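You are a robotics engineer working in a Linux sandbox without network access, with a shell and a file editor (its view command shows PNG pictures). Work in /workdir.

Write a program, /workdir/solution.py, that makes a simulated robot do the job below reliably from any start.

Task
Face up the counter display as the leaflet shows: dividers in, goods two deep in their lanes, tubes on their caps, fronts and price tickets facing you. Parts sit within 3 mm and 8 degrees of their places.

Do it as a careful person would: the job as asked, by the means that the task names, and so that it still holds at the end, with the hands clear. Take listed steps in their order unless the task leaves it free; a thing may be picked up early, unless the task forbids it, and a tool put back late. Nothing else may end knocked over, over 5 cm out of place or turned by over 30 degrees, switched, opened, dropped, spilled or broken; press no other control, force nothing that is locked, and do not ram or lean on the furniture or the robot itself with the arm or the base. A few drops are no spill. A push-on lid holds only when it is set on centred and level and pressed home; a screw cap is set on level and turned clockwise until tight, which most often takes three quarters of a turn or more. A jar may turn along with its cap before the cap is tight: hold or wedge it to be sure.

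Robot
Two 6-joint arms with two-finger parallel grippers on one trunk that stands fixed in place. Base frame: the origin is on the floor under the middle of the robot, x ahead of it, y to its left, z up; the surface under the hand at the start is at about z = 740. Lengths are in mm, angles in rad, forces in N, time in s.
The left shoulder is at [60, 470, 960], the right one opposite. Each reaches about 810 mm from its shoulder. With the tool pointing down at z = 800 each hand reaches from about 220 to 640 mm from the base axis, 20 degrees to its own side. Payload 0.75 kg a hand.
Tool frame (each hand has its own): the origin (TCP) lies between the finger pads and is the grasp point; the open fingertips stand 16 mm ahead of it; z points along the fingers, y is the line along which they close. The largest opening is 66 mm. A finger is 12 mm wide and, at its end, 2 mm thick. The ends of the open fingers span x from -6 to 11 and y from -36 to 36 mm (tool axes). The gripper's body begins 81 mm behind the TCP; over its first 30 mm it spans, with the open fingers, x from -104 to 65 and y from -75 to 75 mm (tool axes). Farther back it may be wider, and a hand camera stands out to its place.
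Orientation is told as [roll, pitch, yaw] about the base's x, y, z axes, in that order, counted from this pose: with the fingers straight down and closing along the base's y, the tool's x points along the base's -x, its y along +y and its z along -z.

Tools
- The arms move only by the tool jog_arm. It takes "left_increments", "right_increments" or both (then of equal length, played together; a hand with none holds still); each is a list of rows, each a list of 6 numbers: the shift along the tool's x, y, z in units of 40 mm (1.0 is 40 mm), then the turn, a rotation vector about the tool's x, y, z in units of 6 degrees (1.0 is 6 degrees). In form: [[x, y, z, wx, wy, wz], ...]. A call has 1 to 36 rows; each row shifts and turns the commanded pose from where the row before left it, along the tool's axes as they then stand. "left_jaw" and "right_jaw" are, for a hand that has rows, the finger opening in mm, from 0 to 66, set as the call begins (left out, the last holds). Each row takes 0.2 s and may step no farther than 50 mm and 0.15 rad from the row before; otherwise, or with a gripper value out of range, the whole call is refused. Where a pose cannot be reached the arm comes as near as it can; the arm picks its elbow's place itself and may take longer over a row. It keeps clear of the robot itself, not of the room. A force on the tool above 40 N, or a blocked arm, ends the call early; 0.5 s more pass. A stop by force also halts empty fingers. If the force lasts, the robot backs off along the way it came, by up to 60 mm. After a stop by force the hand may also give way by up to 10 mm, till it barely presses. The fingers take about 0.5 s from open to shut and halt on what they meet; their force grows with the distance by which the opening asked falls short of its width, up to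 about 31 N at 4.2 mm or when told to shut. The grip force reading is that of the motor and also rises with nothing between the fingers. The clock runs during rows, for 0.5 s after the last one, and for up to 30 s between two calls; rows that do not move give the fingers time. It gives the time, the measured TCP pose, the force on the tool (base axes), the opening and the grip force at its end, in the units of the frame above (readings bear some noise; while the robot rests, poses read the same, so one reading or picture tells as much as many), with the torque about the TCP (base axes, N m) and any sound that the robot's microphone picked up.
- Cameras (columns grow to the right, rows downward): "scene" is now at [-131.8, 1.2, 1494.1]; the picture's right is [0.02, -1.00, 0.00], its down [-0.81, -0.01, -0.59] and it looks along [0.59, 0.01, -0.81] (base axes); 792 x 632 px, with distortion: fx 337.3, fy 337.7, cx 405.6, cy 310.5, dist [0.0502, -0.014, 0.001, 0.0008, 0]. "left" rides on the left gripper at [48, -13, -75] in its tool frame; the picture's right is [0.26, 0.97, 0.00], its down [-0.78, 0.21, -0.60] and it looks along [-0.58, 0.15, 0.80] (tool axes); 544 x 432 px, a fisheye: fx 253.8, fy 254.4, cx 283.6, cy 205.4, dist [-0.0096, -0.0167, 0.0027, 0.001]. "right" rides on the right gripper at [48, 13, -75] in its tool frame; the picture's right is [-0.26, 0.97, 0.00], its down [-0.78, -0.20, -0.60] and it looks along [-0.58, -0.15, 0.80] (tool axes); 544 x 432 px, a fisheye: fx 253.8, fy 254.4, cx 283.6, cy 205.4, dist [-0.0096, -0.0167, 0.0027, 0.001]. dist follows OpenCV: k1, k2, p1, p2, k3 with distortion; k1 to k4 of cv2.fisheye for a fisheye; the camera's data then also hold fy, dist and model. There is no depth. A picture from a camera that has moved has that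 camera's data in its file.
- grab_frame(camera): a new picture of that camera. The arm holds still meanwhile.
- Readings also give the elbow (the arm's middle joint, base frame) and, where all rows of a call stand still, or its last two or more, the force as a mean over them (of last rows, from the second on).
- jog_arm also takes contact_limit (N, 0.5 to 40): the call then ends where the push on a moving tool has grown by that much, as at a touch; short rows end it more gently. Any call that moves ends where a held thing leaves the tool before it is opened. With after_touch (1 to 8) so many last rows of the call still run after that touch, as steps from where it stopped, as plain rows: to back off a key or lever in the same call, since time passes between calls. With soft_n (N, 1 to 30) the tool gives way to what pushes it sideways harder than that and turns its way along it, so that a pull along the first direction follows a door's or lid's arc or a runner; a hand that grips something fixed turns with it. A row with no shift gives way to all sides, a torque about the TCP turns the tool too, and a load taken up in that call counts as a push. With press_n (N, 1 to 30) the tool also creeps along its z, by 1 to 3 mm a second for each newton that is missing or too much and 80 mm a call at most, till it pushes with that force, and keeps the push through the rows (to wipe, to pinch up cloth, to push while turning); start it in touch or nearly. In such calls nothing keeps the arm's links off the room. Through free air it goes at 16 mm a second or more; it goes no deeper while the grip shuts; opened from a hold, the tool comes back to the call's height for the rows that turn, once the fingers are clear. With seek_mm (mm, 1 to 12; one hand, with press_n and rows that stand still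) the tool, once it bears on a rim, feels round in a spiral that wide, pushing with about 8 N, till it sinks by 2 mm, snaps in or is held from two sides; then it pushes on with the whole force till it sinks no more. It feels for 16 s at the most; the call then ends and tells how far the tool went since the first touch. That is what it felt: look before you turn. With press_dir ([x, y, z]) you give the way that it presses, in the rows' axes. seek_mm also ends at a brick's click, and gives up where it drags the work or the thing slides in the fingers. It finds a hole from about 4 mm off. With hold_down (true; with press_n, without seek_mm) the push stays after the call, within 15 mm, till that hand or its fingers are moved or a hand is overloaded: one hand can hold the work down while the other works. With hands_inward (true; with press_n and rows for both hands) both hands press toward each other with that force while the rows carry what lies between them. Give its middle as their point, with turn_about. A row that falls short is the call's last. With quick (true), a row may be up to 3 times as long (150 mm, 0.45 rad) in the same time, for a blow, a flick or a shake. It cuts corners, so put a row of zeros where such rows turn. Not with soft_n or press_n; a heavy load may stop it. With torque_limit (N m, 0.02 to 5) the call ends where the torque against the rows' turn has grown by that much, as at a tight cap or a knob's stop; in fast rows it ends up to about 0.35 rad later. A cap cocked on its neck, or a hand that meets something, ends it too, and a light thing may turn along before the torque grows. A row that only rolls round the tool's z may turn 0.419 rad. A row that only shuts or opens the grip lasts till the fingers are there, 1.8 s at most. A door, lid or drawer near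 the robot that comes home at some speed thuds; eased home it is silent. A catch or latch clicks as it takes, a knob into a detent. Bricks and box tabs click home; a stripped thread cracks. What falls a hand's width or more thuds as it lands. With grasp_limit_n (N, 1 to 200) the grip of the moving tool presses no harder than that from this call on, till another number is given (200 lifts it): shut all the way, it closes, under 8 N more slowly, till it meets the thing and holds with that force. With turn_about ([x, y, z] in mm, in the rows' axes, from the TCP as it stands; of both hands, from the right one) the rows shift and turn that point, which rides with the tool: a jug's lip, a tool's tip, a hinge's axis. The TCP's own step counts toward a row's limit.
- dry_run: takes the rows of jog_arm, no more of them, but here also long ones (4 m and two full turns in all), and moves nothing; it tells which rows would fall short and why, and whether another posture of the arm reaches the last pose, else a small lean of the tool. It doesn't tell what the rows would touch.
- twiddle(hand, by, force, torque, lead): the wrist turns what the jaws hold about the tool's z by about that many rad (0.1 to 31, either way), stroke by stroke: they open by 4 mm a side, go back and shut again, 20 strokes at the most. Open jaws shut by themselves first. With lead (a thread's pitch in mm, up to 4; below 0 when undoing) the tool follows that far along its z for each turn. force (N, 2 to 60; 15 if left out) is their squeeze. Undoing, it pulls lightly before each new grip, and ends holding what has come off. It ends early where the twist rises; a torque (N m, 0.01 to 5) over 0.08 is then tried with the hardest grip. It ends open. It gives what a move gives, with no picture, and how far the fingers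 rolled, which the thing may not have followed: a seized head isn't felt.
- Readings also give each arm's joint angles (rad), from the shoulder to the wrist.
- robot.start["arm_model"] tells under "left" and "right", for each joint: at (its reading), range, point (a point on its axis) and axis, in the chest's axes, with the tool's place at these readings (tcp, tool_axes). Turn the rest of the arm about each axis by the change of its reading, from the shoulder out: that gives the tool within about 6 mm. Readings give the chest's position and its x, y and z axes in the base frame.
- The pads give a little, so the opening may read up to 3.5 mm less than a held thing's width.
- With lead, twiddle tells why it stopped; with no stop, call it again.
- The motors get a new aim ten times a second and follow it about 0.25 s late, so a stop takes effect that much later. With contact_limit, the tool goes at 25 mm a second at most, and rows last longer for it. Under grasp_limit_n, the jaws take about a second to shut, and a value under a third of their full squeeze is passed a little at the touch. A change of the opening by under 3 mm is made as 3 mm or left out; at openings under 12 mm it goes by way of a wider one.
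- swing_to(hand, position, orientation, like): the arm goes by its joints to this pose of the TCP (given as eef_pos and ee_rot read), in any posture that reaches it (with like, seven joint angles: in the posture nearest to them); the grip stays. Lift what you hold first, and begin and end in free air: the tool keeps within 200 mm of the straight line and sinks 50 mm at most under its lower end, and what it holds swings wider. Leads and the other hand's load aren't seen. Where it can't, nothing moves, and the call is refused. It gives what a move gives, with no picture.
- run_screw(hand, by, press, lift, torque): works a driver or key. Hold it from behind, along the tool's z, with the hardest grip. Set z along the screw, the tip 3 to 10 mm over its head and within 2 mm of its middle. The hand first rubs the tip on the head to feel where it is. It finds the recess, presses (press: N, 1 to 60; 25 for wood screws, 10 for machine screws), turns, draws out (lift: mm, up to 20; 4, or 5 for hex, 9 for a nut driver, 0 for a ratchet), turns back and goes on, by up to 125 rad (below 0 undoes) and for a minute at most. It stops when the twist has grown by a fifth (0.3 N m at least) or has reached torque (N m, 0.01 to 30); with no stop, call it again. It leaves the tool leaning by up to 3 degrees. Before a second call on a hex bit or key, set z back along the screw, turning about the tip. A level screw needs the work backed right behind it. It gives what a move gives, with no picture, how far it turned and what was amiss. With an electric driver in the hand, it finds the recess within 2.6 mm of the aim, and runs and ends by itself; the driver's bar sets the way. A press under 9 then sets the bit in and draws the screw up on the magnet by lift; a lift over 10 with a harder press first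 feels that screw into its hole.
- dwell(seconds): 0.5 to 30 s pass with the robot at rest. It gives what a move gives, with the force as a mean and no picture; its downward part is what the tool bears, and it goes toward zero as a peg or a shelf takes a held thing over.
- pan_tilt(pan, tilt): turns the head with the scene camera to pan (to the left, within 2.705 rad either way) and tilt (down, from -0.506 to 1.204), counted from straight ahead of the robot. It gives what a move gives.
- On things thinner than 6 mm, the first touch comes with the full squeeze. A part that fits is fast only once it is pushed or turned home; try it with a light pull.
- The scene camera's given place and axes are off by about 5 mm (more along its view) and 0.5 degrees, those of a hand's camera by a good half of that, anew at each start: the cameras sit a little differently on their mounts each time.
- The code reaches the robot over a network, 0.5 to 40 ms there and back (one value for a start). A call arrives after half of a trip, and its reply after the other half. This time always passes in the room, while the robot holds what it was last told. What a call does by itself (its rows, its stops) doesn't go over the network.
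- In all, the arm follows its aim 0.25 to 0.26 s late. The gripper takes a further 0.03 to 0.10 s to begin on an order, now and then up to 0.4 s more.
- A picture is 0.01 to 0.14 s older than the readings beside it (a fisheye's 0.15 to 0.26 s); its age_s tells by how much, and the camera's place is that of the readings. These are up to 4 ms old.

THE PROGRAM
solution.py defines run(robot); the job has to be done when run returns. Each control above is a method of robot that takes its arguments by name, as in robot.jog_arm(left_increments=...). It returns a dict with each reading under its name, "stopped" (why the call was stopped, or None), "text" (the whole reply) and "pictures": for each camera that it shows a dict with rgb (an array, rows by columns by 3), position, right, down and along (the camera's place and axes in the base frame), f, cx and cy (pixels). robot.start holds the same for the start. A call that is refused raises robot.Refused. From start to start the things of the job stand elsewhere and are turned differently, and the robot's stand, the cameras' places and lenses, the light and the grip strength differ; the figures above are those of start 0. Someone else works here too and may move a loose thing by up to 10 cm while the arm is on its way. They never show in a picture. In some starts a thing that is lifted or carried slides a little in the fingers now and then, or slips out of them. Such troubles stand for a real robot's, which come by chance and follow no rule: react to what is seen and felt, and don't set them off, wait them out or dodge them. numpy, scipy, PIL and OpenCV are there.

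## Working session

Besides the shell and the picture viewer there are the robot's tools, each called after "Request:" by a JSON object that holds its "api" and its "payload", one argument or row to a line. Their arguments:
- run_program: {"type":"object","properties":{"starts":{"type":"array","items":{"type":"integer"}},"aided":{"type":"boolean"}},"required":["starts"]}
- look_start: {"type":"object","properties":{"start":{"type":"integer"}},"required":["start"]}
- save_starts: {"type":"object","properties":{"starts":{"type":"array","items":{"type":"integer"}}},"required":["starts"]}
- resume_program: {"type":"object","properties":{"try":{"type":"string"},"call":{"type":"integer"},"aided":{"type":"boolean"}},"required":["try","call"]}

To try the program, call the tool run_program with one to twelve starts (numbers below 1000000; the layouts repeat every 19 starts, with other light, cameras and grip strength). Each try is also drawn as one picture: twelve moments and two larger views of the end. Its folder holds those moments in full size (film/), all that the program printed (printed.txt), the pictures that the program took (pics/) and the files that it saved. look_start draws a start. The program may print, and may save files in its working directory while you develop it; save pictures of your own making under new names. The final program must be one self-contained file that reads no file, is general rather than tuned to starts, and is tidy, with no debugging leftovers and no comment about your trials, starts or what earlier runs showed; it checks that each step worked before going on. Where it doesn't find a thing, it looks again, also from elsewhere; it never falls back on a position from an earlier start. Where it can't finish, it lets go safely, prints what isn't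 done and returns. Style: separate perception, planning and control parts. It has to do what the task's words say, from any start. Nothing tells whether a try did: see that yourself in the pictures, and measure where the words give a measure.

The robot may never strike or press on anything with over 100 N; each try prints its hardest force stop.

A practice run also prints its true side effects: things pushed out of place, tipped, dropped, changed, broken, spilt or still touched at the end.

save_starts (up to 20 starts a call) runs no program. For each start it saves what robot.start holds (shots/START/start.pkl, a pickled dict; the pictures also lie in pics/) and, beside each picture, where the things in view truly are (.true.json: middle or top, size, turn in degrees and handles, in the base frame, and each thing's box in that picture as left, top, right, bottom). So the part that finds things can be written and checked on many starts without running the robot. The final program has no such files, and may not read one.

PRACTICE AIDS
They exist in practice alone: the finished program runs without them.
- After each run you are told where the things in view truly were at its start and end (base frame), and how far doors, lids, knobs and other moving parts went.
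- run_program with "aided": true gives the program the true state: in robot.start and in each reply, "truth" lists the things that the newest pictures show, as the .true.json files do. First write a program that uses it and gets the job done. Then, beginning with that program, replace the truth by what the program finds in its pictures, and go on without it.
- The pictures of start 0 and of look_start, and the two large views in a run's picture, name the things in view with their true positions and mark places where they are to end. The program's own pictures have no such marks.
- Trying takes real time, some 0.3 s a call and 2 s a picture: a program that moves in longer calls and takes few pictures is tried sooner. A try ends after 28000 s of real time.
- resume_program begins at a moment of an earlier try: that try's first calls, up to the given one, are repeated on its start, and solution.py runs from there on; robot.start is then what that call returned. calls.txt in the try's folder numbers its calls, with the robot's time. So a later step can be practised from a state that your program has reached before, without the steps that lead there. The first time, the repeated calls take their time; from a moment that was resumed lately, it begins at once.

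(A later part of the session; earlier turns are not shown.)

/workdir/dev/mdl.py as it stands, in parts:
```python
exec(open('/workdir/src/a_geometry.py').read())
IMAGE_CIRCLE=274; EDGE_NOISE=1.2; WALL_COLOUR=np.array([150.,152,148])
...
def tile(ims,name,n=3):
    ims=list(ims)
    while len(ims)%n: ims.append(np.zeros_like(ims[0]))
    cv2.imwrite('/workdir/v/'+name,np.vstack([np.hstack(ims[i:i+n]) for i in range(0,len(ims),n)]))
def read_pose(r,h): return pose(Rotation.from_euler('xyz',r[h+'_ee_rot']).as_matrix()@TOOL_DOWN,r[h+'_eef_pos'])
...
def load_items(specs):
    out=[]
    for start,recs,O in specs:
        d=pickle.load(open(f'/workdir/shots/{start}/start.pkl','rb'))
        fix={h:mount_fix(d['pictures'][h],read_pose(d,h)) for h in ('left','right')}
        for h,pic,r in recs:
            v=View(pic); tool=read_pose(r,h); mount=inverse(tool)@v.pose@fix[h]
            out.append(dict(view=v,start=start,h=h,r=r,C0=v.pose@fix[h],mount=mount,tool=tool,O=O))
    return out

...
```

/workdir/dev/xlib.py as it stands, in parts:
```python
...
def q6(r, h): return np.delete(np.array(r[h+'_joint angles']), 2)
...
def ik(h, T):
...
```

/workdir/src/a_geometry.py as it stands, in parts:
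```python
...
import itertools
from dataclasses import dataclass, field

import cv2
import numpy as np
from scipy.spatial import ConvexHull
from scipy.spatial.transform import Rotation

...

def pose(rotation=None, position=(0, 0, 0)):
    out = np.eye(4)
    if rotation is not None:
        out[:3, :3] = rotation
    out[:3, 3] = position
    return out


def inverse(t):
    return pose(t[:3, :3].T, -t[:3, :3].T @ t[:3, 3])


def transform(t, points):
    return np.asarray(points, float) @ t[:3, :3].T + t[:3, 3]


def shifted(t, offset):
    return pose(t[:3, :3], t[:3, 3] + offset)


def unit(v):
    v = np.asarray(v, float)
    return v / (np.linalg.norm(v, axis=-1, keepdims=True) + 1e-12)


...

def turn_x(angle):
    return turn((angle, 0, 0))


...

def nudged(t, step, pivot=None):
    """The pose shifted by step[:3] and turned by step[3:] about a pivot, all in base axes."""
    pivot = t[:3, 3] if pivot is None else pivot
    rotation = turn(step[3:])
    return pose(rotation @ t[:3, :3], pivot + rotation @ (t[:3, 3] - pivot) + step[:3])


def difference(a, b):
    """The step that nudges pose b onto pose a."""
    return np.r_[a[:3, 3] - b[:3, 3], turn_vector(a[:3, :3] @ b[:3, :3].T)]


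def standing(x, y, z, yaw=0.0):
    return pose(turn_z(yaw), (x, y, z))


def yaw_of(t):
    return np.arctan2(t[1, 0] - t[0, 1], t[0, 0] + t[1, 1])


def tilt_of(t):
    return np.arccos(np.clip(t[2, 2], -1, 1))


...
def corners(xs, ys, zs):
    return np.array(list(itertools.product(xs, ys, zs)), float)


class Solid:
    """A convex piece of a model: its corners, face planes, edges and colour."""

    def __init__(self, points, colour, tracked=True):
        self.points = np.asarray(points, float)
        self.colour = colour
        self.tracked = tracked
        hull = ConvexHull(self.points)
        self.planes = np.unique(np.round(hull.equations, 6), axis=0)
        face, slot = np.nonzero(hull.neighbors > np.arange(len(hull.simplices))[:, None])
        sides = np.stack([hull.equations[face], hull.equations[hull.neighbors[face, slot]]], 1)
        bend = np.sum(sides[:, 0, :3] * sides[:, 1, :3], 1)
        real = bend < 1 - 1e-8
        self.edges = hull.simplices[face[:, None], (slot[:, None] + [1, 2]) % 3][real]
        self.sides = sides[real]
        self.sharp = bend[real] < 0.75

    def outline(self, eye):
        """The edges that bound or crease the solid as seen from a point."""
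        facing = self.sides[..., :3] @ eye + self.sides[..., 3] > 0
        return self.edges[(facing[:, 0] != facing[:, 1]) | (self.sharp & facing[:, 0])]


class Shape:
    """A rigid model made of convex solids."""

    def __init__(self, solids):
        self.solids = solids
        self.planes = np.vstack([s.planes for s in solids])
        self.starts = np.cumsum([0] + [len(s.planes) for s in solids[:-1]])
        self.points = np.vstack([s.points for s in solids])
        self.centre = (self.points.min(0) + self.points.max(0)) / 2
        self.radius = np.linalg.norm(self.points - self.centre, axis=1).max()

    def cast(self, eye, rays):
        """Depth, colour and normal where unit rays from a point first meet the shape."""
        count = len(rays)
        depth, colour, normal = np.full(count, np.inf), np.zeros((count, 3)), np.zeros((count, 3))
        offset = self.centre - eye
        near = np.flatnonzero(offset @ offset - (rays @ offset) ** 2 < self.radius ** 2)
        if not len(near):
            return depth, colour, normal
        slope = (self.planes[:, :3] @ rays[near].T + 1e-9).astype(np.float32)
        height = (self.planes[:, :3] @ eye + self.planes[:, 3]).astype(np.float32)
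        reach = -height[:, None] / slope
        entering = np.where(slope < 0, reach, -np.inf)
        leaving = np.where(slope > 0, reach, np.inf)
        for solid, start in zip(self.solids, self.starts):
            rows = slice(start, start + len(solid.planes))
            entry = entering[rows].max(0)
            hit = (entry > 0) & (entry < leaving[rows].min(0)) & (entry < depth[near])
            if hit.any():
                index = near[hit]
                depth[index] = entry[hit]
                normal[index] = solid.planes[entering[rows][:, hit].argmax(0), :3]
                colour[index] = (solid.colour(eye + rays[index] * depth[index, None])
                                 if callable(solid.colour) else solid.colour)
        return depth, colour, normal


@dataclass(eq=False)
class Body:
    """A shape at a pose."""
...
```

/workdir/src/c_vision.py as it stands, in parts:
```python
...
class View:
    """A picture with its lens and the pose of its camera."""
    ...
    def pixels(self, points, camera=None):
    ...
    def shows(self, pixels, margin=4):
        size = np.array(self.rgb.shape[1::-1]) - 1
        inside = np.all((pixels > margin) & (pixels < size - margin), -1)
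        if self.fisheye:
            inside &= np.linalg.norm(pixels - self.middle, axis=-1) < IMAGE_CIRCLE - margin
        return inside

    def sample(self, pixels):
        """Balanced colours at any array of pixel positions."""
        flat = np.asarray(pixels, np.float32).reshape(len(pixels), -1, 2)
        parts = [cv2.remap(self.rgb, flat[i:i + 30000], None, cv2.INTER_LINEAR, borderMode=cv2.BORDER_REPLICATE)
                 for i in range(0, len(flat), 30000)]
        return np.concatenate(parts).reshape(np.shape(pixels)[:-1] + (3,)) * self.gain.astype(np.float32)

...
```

View /workdir/v/a.png

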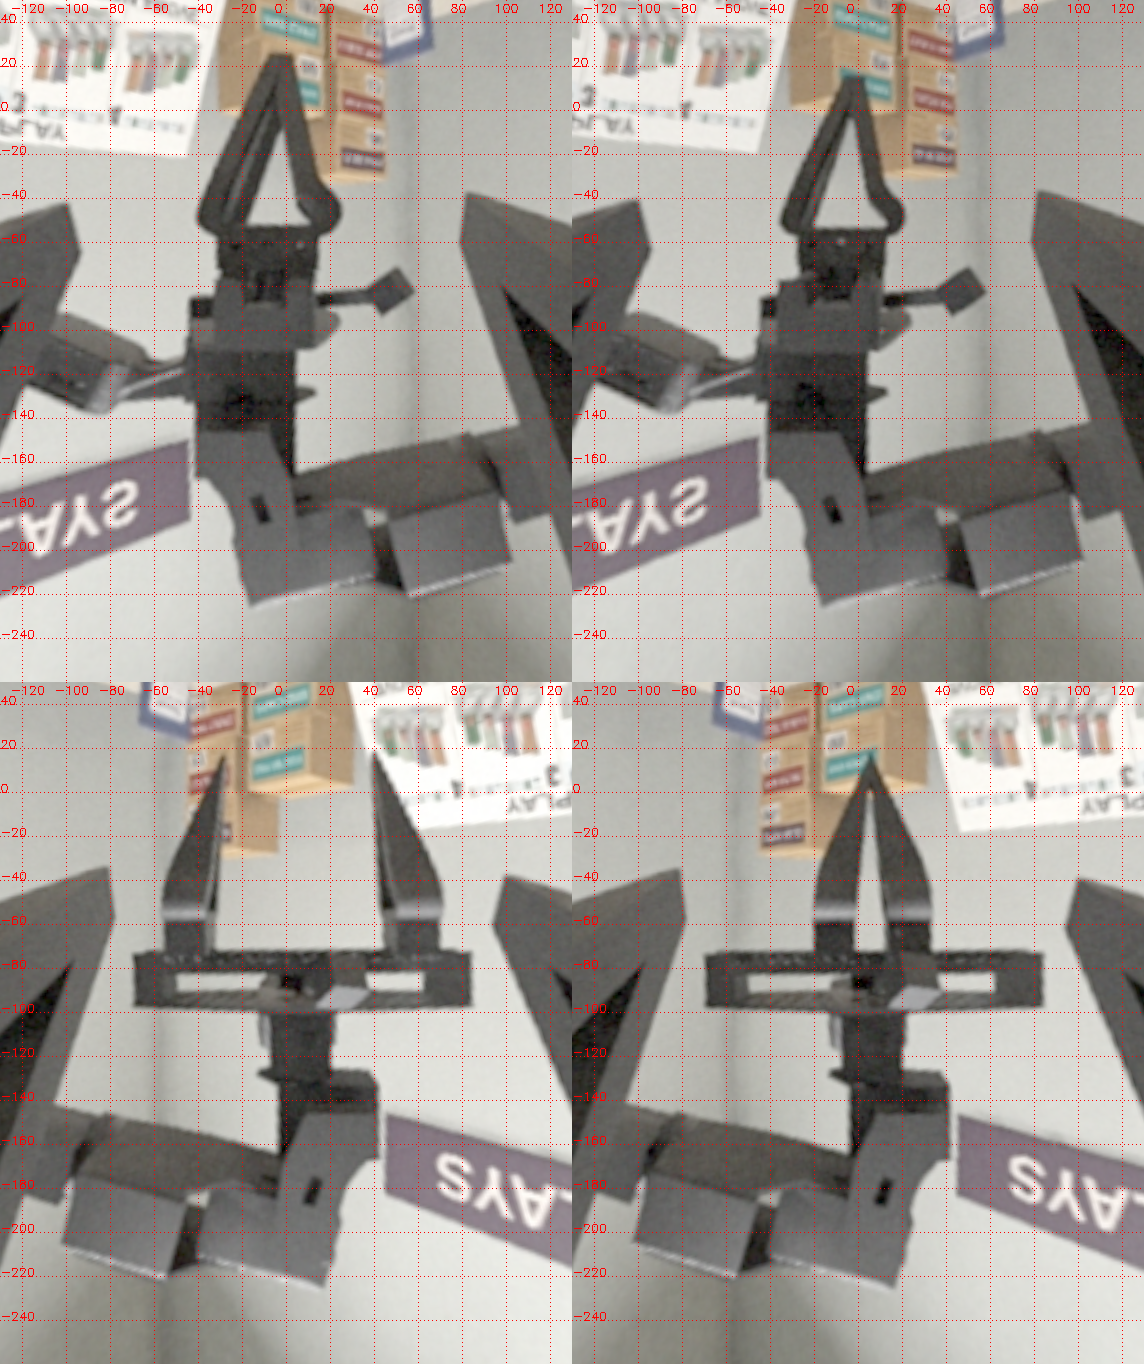

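```bash
cd /workdir/dev; cat > an5.py <<'E'
exec(open('mdl.py').read())
l5=pickle.load(open('../runs/005_start0/log.pkl','rb'))
f=lambda v,k=1:' '.join('%6.1f'%(x*k) for x in v)
h='right'
for e in l5[:48]+l5[66:82]:
    q=q6(e,h); T=read_pose(e,h); a=min(ik(h,T),key=lambda x:np.abs(x-q).sum()); c=min(ik(h,e['cmd']),key=lambda x:np.abs(x-q).sum())
    print('%-5s %5.1f'%(e['tag'],e['t']),f(q,1000),'| ik-q',f(a-q,1000),'| q-cmd',f(a-c,1000), f(e['right_force']))
E
OMP_NUM_THREADS=1 python3 an5.py
```

```text
swing   7.1  852.0  243.0 1581.0 -665.0  642.0 -2232.0 | ik-q   -0.5   -2.6    2.0    1.7    1.4   -0.8 | q-cmd   -3.5    2.4   18.2    3.7   -0.2    4.5   -4.6   -5.3   -0.9
go      8.8  834.0  541.0 1536.0 -949.0  456.0 -1918.0 | ik-q   -0.9   -1.3    1.5    2.0   -2.0   -0.1 | q-cmd    0.4    5.8   17.7    3.7    0.9   -1.7   -3.9   -5.2    1.6
dwell  11.3  833.0  545.0 1532.0 -951.0  454.0 -1918.0 | ik-q   -0.7   -2.3    0.9    2.4    0.0   -1.1 | q-cmd   -0.4    8.8   13.1    2.1    1.0   -2.7   -3.5   -3.9    1.2
dwell  13.9  833.0  545.0 1531.0 -951.0  454.0 -1918.0 | ik-q   -1.1   -1.3   -0.5    2.9    0.0   -1.6 | q-cmd   -0.8    9.8   10.7    2.6    1.0   -3.2   -2.9   -3.1    1.9
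dwell  16.4  833.0  545.0 1529.0 -951.0  452.0 -1916.0 | ik-q   -0.6   -0.9   -0.2    4.5    3.9   -4.5 | q-cmd   -0.3   10.1    9.0    4.2    2.8   -4.2   -3.0   -2.4    0.5
zero   17.9  833.0  546.0 1527.0 -951.0  452.0 -1916.0 | ik-q   -1.3   -2.1    3.1    0.1    0.1   -0.5 | q-cmd   -1.0   10.0   10.3   -0.2   -0.9   -0.2   -2.6   -1.2    1.1
step   18.6  833.0  546.0 1527.0 -942.0  452.0 -1927.0 | ik-q   -1.5   -1.9    3.1   -1.4   -0.5    2.2 | q-cmd   -1.2   14.8   13.4   -5.4   -6.0    5.8   -4.2   -4.1    0.1
step   19.3  831.0  546.0 1525.0 -929.0  456.0 -1941.0 | ik-q    0.5   -1.2    2.9   -1.9   -1.1    2.4 | q-cmd   -1.2   20.1   14.3   -5.4   -7.3    5.9   -4.7   -4.6   -0.4
step   20.0  831.0  546.0 1524.0 -922.0  459.0 -1951.0 | ik-q    0.5   -0.9    0.7    2.0    1.4    0.2 | q-cmd   -1.2   24.9   14.4   -6.9   -6.5    7.5   -3.0   -4.0   -0.6
step   20.7  831.0  546.0 1520.0 -904.0  466.0 -1969.0 | ik-q    0.2   -1.1    1.2   -0.5   -0.5    2.1 | q-cmd   -1.5   29.2   14.1   -3.6   -6.2    5.0   -2.5   -3.1   -0.9
step   21.4  831.0  546.0 1517.0 -892.0  471.0 -1983.0 | ik-q    0.3   -1.0    2.3   -1.6   -0.6    2.9 | q-cmd   -1.4   33.8   15.7   -4.6   -6.2    5.3   -2.2   -2.2   -1.9
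step   22.2  831.0  546.0 1513.0 -881.0  478.0 -1993.0 | ik-q    0.9   -0.5    0.3    3.8    2.4   -3.3 | q-cmd   -0.8   38.5   13.3    0.1   -1.2    2.2   -1.3   -2.3   -2.6
step   22.9  833.0  546.0 1506.0 -867.0  483.0 -2009.0 | ik-q   -1.6   -2.3    2.6    0.8   -0.1   -1.1 | q-cmd   -1.3   41.0   12.3   -0.4   -3.8    1.5   -2.5   -1.8   -2.8
step   23.6  833.0  545.0 1503.0 -855.0  489.0 -2023.0 | ik-q   -0.7   -1.1    0.5   -0.6    0.3    1.0 | q-cmd   -0.4   45.4   10.9   -1.1   -2.5    2.4   -2.3   -1.9   -3.6
step   24.3  833.0  545.0 1499.0 -843.0  496.0 -2037.0 | ik-q   -0.9   -1.3    1.9    2.7    0.2   -0.6 | q-cmd   -0.6   49.4   12.1    3.0   -1.0   -0.5   -0.8   -0.5   -3.9
step   25.0  833.0  541.0 1497.0 -834.0  497.0 -2047.0 | ik-q   -1.5   -0.2    0.9    3.5    1.5   -3.1 | q-cmd   -1.2   50.5   13.1    1.9   -4.1   -0.6   -0.2   -0.4   -3.5
step   25.8  833.0  541.0 1496.0 -834.0  499.0 -2047.0 | ik-q   -2.2   -1.8    1.5    6.0   -1.2   -5.7 | q-cmd   -1.9   44.8    8.8   15.3    0.6  -15.7    0.5   -0.4   -2.4
step   26.5  833.0  541.0 1496.0 -850.0  496.0 -2028.0 | ik-q   -1.6   -1.6    0.0    4.9    1.0   -4.6 | q-cmd   -1.3   40.9    3.4    9.3    5.1   -8.2    3.7    4.3   -1.9
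step   27.2  833.0  541.0 1497.0 -864.0  490.0 -2011.0 | ik-q   -1.0   -1.4    0.2    0.3    2.0   -0.1 | q-cmd   -0.7   36.9    0.8    2.1    5.3    0.4    4.8    5.3   -0.5
step   27.9  833.0  539.0 1497.0 -874.0  487.0 -2000.0 | ik-q   -1.5   -0.2    1.7    2.5   -0.3   -2.2 | q-cmd   -1.2   31.8   -1.3    5.8    5.1   -3.6    2.7    4.5    0.5
step   28.6  833.0  539.0 1497.0 -881.0  483.0 -1993.0 | ik-q   -1.4   -0.3    1.9    2.1    1.6   -1.1 | q-cmd   -1.1   27.4   -4.7   10.1    8.0   -8.8    2.3    1.8    0.4
step   29.3  833.0  539.0 1497.0 -894.0  478.0 -1979.0 | ik-q   -0.8   -0.2    1.6    5.6    2.1   -4.3 | q-cmd   -0.5   23.1   -8.5   12.6    8.4  -11.4    2.1    2.8   -0.2
step   30.0  833.0  539.0 1504.0 -909.0  471.0 -1960.0 | ik-q   -0.2   -0.3    1.0   -0.9    2.8    2.5 | q-cmd    0.1   18.6   -5.4    3.2    7.0    0.9    2.5    3.6    0.6
step   30.8  833.0  539.0 1508.0 -918.0  469.0 -1950.0 | ik-q    0.2   -0.1    1.2   -2.6    1.2    2.6 | q-cmd    0.5   14.3   -4.4    4.8    8.1   -2.9    0.3    1.0    1.3
step   31.6  833.0  541.0 1511.0 -934.0  464.0 -1934.0 | ik-q   -1.0   -2.2    1.7    6.4   -2.0   -4.7 | q-cmd   -0.7    9.5   -4.1   10.4    4.4   -8.2    1.5    2.6    1.8
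step   32.3  833.0  541.0 1517.0 -948.0  461.0 -1918.0 | ik-q    0.6   -1.9    1.5   -2.2    1.1    4.7 | q-cmd    0.9    5.2   -1.3    0.5    9.0    3.1    1.8    1.6    3.5
step   33.0  834.0  546.0 1517.0 -948.0  461.0 -1918.0 | ik-q   -0.2   -1.0    1.9    1.1   -2.0    0.2 | q-cmd   -3.2    4.4   10.9   -2.1   -0.1    3.0   -2.6   -3.0    1.2
step   33.7  838.0  553.0 1510.0 -939.0  461.0 -1925.0 | ik-q   -0.4   -0.4    1.5    1.3    0.9    0.1 | q-cmd   -3.7    5.3   15.5    1.1   -3.3    0.4   -4.7   -6.5    0.5
step   34.4  841.0  564.0 1494.0 -930.0  468.0 -1932.0 | ik-q   -0.3   -2.2    0.8    3.5   -0.3   -3.5 | q-cmd   -4.7    7.7   10.8    6.4   -3.6   -5.7   -4.4   -5.7    0.2
step   35.1  845.0  569.0 1482.0 -923.0  475.0 -1939.0 | ik-q   -0.2   -0.7    0.3    3.7   -1.3   -3.7 | q-cmd   -4.7    7.3   10.6    7.7   -3.8   -8.4   -4.7   -5.5    0.6
step   35.9  850.0  576.0 1468.0 -916.0  482.0 -1946.0 | ik-q   -0.6   -1.0    0.7    3.0    1.0   -1.7 | q-cmd   -4.3    7.1    9.3    8.1   -0.8   -8.8   -4.6   -6.5    0.2
step   36.6  853.0  581.0 1463.0 -915.0  487.0 -1946.0 | ik-q    0.5   -1.7    0.7    0.9   -0.9   -0.4 | q-cmd   -4.3    4.4   16.9    1.1   -4.0   -2.9   -4.6   -6.2    0.8
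step   37.3  859.0  588.0 1450.0 -913.0  492.0 -1946.0 | ik-q   -1.6   -0.7    1.4    3.0   -0.6   -3.0 | q-cmd   -4.4    5.4   17.2   -0.6   -4.9   -0.8   -4.9   -5.5    1.1
step   38.0  862.0  595.0 1436.0 -904.0  497.0 -1951.0 | ik-q   -0.5   -0.9    1.8    0.2    0.5   -1.3 | q-cmd   -4.3    5.0   16.5   -0.2   -5.2    0.5   -4.2   -6.2   -0.1
step   38.7  866.0  604.0 1421.0 -897.0  504.0 -1958.0 | ik-q    0.5   -1.4    2.9   -1.9    0.4    2.6 | q-cmd   -3.3    6.2   15.6   -1.2   -4.8    2.2   -4.6   -6.1    0.3
step   39.4  871.0  613.0 1407.0 -890.0  513.0 -1963.0 | ik-q   -0.8   -2.7    1.5   -0.2   -1.2   -0.4 | q-cmd   -3.4    6.6   13.4    1.7   -3.7   -1.1   -4.7   -6.2   -0.4
step   40.1  871.0  613.0 1407.0 -892.0  513.0 -1962.0 | ik-q   -0.9   -2.7    1.1    2.4   -1.0   -2.3 | q-cmd    0.3   14.0   -0.3    8.1    2.9   -6.7    0.8    1.1    1.3
step   40.9  869.0  613.0 1419.0 -901.0  506.0 -1955.0 | ik-q   -0.2   -2.5    1.0    0.7    1.5    1.8 | q-cmd    3.0   21.4   -1.4    3.3    4.8   -0.4    2.9    3.8    0.8
step   41.6  864.0  613.0 1433.0 -906.0  499.0 -1951.0 | ik-q   -0.9   -2.6    0.6    3.8    0.3   -2.6 | q-cmd    1.3   28.4   -0.5    7.2    2.9   -5.4    3.2    4.1    0.5
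step   42.3  860.0  611.0 1443.0 -909.0  496.0 -1948.0 | ik-q    0.5   -0.3    0.7    1.6    1.0   -1.7 | q-cmd    2.8   35.8   -3.1    7.9    6.9   -6.2    4.0    5.8    0.1
step   43.0  855.0  611.0 1454.0 -915.0  489.0 -1946.0 | ik-q    0.2   -1.5    1.1    2.0    1.1   -0.6 | q-cmd    1.5   41.6   -4.3    8.1    6.3   -7.7    3.5    5.5   -1.6
step   43.7  850.0  609.0 1470.0 -922.0  482.0 -1939.0 | ik-q    0.0   -1.3    0.2    4.5    0.4   -3.8 | q-cmd    0.5   46.7   -1.6    9.5    4.9   -8.5    4.3    6.3   -2.2
step   44.4  850.0  606.0 1480.0 -929.0  476.0 -1932.0 | ik-q   -0.9   -2.1   -0.7    3.7    2.4   -2.6 | q-cmd    3.7   49.8   -4.6    7.6    7.1   -4.8    5.4    7.1   -1.9
step   45.1  845.0  599.0 1491.0 -934.0  471.0 -1929.0 | ik-q   -0.1   -2.0    0.2    4.7   -0.3   -3.0 | q-cmd    3.7   49.7   -4.9    9.5    5.5   -6.7    5.0    7.0   -2.6
step   45.9  840.0  590.0 1501.0 -937.0  466.0 -1927.0 | ik-q   -0.8   -1.7   -0.0    4.0    0.8   -1.1 | q-cmd    2.2   47.7   -7.0   11.8    7.7   -7.3    5.2    6.6   -2.0
step   46.6  836.0  581.0 1517.0 -946.0  457.0 -1922.0 | ik-q   -1.1   -0.0    1.4   -0.7   -0.1    1.5 | q-cmd    2.2   47.0   -1.4    4.0    3.9   -4.1    5.0    6.3   -2.4
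step   47.3  831.0  581.0 1517.0 -941.0  457.0 -1930.0 | ik-q   -0.4   -1.6    2.1    5.0    0.7   -3.4 | q-cmd    2.6   39.4   10.0    4.1    5.3   -2.8   -1.5    2.0   -2.4
step   48.0  826.0  581.0 1510.0 -929.0  457.0 -1946.0 | ik-q   -0.7   -1.0    0.2    5.7    0.8   -3.9 | q-cmd    2.0   33.8   12.0    6.0    5.9   -5.0   -1.8   -1.7   -1.4
swing  61.6  831.0  574.0 1518.0 -932.0  457.0 -1936.0 | ik-q   -0.3   -1.0    3.3   -0.2    1.3    1.2 | q-cmd   -2.0   46.8    6.6   -2.6   -2.3    5.1    3.5    2.1   -2.4
swing  62.4  831.0  574.0 1520.0 -946.0  457.0 -1920.0 | ik-q   -1.1   -1.4    0.8    2.4    0.2   -2.5 | q-cmd   -2.8   38.6    1.0    7.1    4.1   -6.1    3.7    3.6   -1.2
swing  63.1  831.0  574.0 1520.0 -942.0  457.0 -1927.0 | ik-q   -0.6   -1.3    0.0    3.1    1.9   -3.1 | q-cmd    2.4   32.7   11.0    1.2    6.5    0.5   -0.4    0.4   -1.4
swing  63.8  831.0  574.0 1510.0 -934.0  457.0 -1934.0 | ik-q   -1.2   -1.4    2.0    3.3   -1.4   -3.2 | q-cmd   -2.5   26.0   14.8    3.5   -2.9   -2.3   -2.7   -2.6   -1.7
swing  64.7  831.0  552.0 1480.0 -826.0  503.0 -2058.0 | ik-q   -0.2   -2.8    1.7    0.9   -1.1    0.1 | q-cmd   -1.5   45.5   19.7   -5.5   -6.7    6.4   -0.4   -0.4   -3.9
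swing  65.6  831.0  552.0 1492.0 -925.0  464.0 -1943.0 | ik-q   -0.4   -1.1    2.1   -0.6    0.3    1.9 | q-cmd   -1.7    4.2   -3.1    8.6    5.8   -6.2    1.6    1.2    2.8
swing  66.3  831.0  553.0 1494.0 -929.0  464.0 -1941.0 | ik-q    0.1   -1.9    2.4   -0.7   -1.1    2.8 | q-cmd   -1.2    4.4   -0.8    4.6    4.4   -3.2    0.3    0.5    2.0
swing  67.1  791.0  532.0 1602.0 -990.0  405.0 -1895.0 | ik-q   -0.4    0.9    0.4    2.2    1.2   -0.2 | q-cmd    3.0   50.2   -7.2    5.9    7.6   -2.2    4.9    5.9   -2.1
swing  68.0  829.0  552.0 1515.0 -937.0  454.0 -1930.0 | ik-q    0.7   -2.6    1.8    1.0    0.4   -1.4 | q-cmd   -2.6    2.8   19.6   -1.8   -4.2    3.6   -4.5   -5.8    0.6
zero   69.1  831.0  552.0 1513.0 -937.0  456.0 -1930.0 | ik-q   -1.0   -1.3    0.8    3.4    0.1   -2.6 | q-cmd   -2.3    4.1   16.5    0.6   -2.4    2.3   -3.5   -6.7   -0.1
step   69.8  831.0  555.0 1511.0 -946.0  456.0 -1922.0 | ik-q   -1.3   -2.0    2.6    4.7   -1.8   -3.8 | q-cmd   -2.6    1.6   13.4    5.4    0.2   -4.9   -2.3   -2.8    0.7
step   70.6  831.0  562.0 1511.0 -958.0  454.0 -1908.0 | ik-q   -1.1   -1.3    2.0    7.4   -1.3   -6.9 | q-cmd   -2.4    4.6   10.0    8.9    3.1   -8.0   -2.5   -1.2    1.7
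step   71.3  831.0  567.0 1511.0 -972.0  447.0 -1892.0 | ik-q   -0.5   -0.4    2.2    1.0   -0.4   -0.6 | q-cmd   -1.8    5.7    7.5    1.4    1.2   -0.1   -1.7   -0.6    2.5
go     72.4  834.0  501.0 1520.0 -951.0  456.0 -1918.0 | ik-q    0.4   -0.6   -0.0    2.6    0.3   -3.0 | q-cmd    1.7   46.5    0.2    2.4    3.2   -4.7    4.8    5.7   -2.4
j0     73.7  892.0  499.0 1527.0 -962.0  456.0 -1904.0 | ik-q   -0.7   -1.4   -0.1    1.9    0.7   -0.8 | q-cmd   -1.4   43.7    7.1   -9.4    3.7   11.6    5.0    6.4   -1.3
j0     74.4  880.0  497.0 1527.0 -946.0  454.0 -1922.0 | ik-q   -1.3   -0.2    2.2   -0.8   -2.4    2.4 | q-cmd    1.0   42.8    9.4    3.9   -1.5   -3.3    3.7    3.8   -2.1
```

```bash
cd /workdir/src; python3 - <<'E'
s=open('a_geometry.py').read()
a=s.index('def pose(');b=s.index('def unit(')
s=s[:a]+'''def pose(rotation=None, position=(0, 0, 0)):
    rotation = np.eye(3) if rotation is None else rotation
    out = np.zeros(np.broadcast_shapes(np.shape(rotation)[:-2], np.shape(position)[:-1]) + (4, 4))
    out[..., :3, :3], out[..., :3, 3], out[..., 3, 3] = rotation, position, 1
    return out


def inverse(t):
    back = np.swapaxes(t[..., :3, :3], -1, -2)
    return pose(back, -(back @ t[..., :3, 3:])[..., 0])


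def transform(t, points):
    """Points moved by a pose; a stack of poses gives a stack of point lists."""
    shift = t[:3, 3] if t.ndim == 2 else t[..., None, :3, 3]
    return np.asarray(points, float) @ np.swapaxes(t[..., :3, :3], -1, -2) + shift


def shifted(t, offset):
    return pose(t[..., :3, :3], t[..., :3, 3] + offset)


'''+s[b:]
a=s.index('def turn_x(');b=s.index('def nudged(')
s=s[:a]+'''def turn_about(axis, angle):
    i, j = (axis + 1) % 3, (axis + 2) % 3
    out = np.zeros(np.shape(angle) + (3, 3))
    out[..., axis, axis] = 1
    out[..., i, i] = out[..., j, j] = np.cos(angle)
    out[..., j, i] = np.sin(angle)
    out[..., i, j] = -out[..., j, i]
    return out


turn_x, turn_y, turn_z = (partial(turn_about, axis) for axis in range(3))


'''+s[b:]
s=s.replace('''def standing(x, y, z, yaw=0.0):
    return pose(turn_z(yaw), (x, y, z))''','''def between(a, b, count):
    """Poses along the straight way from a to b, without a itself."""
    step = difference(b, a)
    return np.array([nudged(a, step * k / count) for k in range(1, count + 1)])


def standing(x, y, z, yaw=0.0):
    return pose(turn_z(yaw), np.stack(np.broadcast_arrays(x, y, z), -1))''')
s=s.replace("t[1, 0] - t[0, 1], t[0, 0] + t[1, 1]","t[..., 1, 0] - t[..., 0, 1], t[..., 0, 0] + t[..., 1, 1]").replace("np.clip(t[2, 2], -1, 1)","np.clip(t[..., 2, 2], -1, 1)")
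s=s.replace("from dataclasses import dataclass, field\n","from dataclasses import dataclass, field\nfrom functools import cached_property, lru_cache, partial\n")
s=s.replace("from scipy.spatial import ConvexHull\n","from scipy.sparse.csgraph import dijkstra\nfrom scipy.spatial import ConvexHull\n")
s=s.replace('''    def cast(self, eye, rays):''','''    def distance(self, points):
        """A lower bound of each point's distance from the shape; negative inside."""
        heights = self.planes[:, :3] @ points.reshape(-1, 3).T + self.planes[:, 3:]
        each = [heights[start:start + len(s.planes)].max(0) for s, start in zip(self.solids, self.starts)]
        return np.min(each, 0).reshape(points.shape[:-1])

    def cast(self, eye, rays):''')
s=s.replace('''

class Shape:''','''
    def surface(self, spacing):
        """Points on the corners, edges and faces, about so far apart."""
        found = [self.points]
        for a, b in self.points[self.edges]:
            found.append(np.linspace(a, b, int(np.linalg.norm(b - a) / spacing) + 2))
        for a, b, c in self.points[ConvexHull(self.points).simplices]:
            count = int(2 * max(np.linalg.norm(b - a), np.linalg.norm(c - a)) / spacing) + 1
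            u, v = np.mgrid[:count + 1, :count + 1].reshape(2, -1, 1) / count
            found.append((a + u * (b - a) + v * (c - a))[(u + v)[:, 0] <= 1])
        found = np.vstack(found)
        _, first = np.unique(np.floor(found / spacing), axis=0, return_index=True)
        return np.vstack([self.points, found[first[first >= len(self.points)]]])


class Shape:''')
s=s.replace('''@dataclass(eq=False)
class Body:''','''class Cloud:
    """Surface points in small clusters, for quick clearance tests."""

    def __init__(self, points, size=24):
        waiting, clusters = [points], []
        while waiting:
            part = waiting.pop()
            if len(part) <= size:
                clusters.append(np.resize(part, (size, 3)))
            else:
                part = part[np.argsort(part[:, np.ptp(part, axis=0).argmax()])]
                waiting += np.split(part, [size * max(1, round(len(part) / size / 2))])
        self.points = np.array(clusters)
        self.centres = (self.points.min(1) + self.points.max(1)) / 2
        self.radii = np.linalg.norm(self.points - self.centres[:, None], axis=2).max(1)

    def clearance(self, poses, bodies, limit):
        """How far the cloud is from the nearest body at each pose, up to a limit."""
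        centres, least = transform(poses, self.centres), np.full(len(poses), float(limit))
        for body in bodies:
            shape, back = body.shape, inverse(body.pose)
            offset = centres - transform(body.pose, shape.centre)
            at, cluster = np.nonzero(np.sum(offset ** 2, -1) < (shape.radius + self.radii + limit) ** 2)
            near = shape.distance(transform(back, centres[at, cluster])) < self.radii[cluster] + limit
            at, cluster = at[near], cluster[near]
            if len(at):
                np.minimum.at(least, at, shape.distance(transform(back @ poses[at], self.points[cluster])).min(1))
        return least


@dataclass(eq=False)
class Body:''')
s=s.replace("def __init__(self, points, colour, tracked=True):","def __init__(self, points, colour=(0, 0, 0), tracked=True):")
s=s.replace('''class Solid:''','''class Solid:''')
s=s.replace('''class Shape:
    """A rigid''','''def block(xs, ys, zs, *looks):
    return Solid(corners(xs, ys, zs), *looks)


class Shape:
    """A rigid''')
open('a_geometry.py','w').write(s)
E
cd /workdir/dev; cat > plate.py <<'E'
exec(open('mdl.py').read())
ims=[]
for st in (0,4,7,14):
    d=pickle.load(open(f'../shots/{st}/start.pkl','rb')); v=View(d['pictures']['scene'])
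    Y,X=np.meshgrid(np.arange(1000,-1000,-2.5),np.arange(1200,100,-2.5))
    P=np.stack([X,Y,X*0+740],-1); px=v.pixels(P); im=(v.sample(px)*v.shows(px)[...,None])[:,:,::-1].astype(np.uint8).copy()
    for u in range(-900,1000,100):
        x=int((1000-u)/2.5); im[::5,x]=(0,0,255); cv2.putText(im,str(u),(x-12,12),0,.33,(0,0,255))
    for z in range(200,1200,100):
        y=int((1200-z)/2.5); im[y,::5]=(0,0,255); cv2.putText(im,str(z),(0,y),0,.35,(0,0,255))
    ims.append(im)
tile(ims,'a.png',2)
E
OMP_NUM_THREADS=1 python3 plate.py
```

```text
(no output)
```

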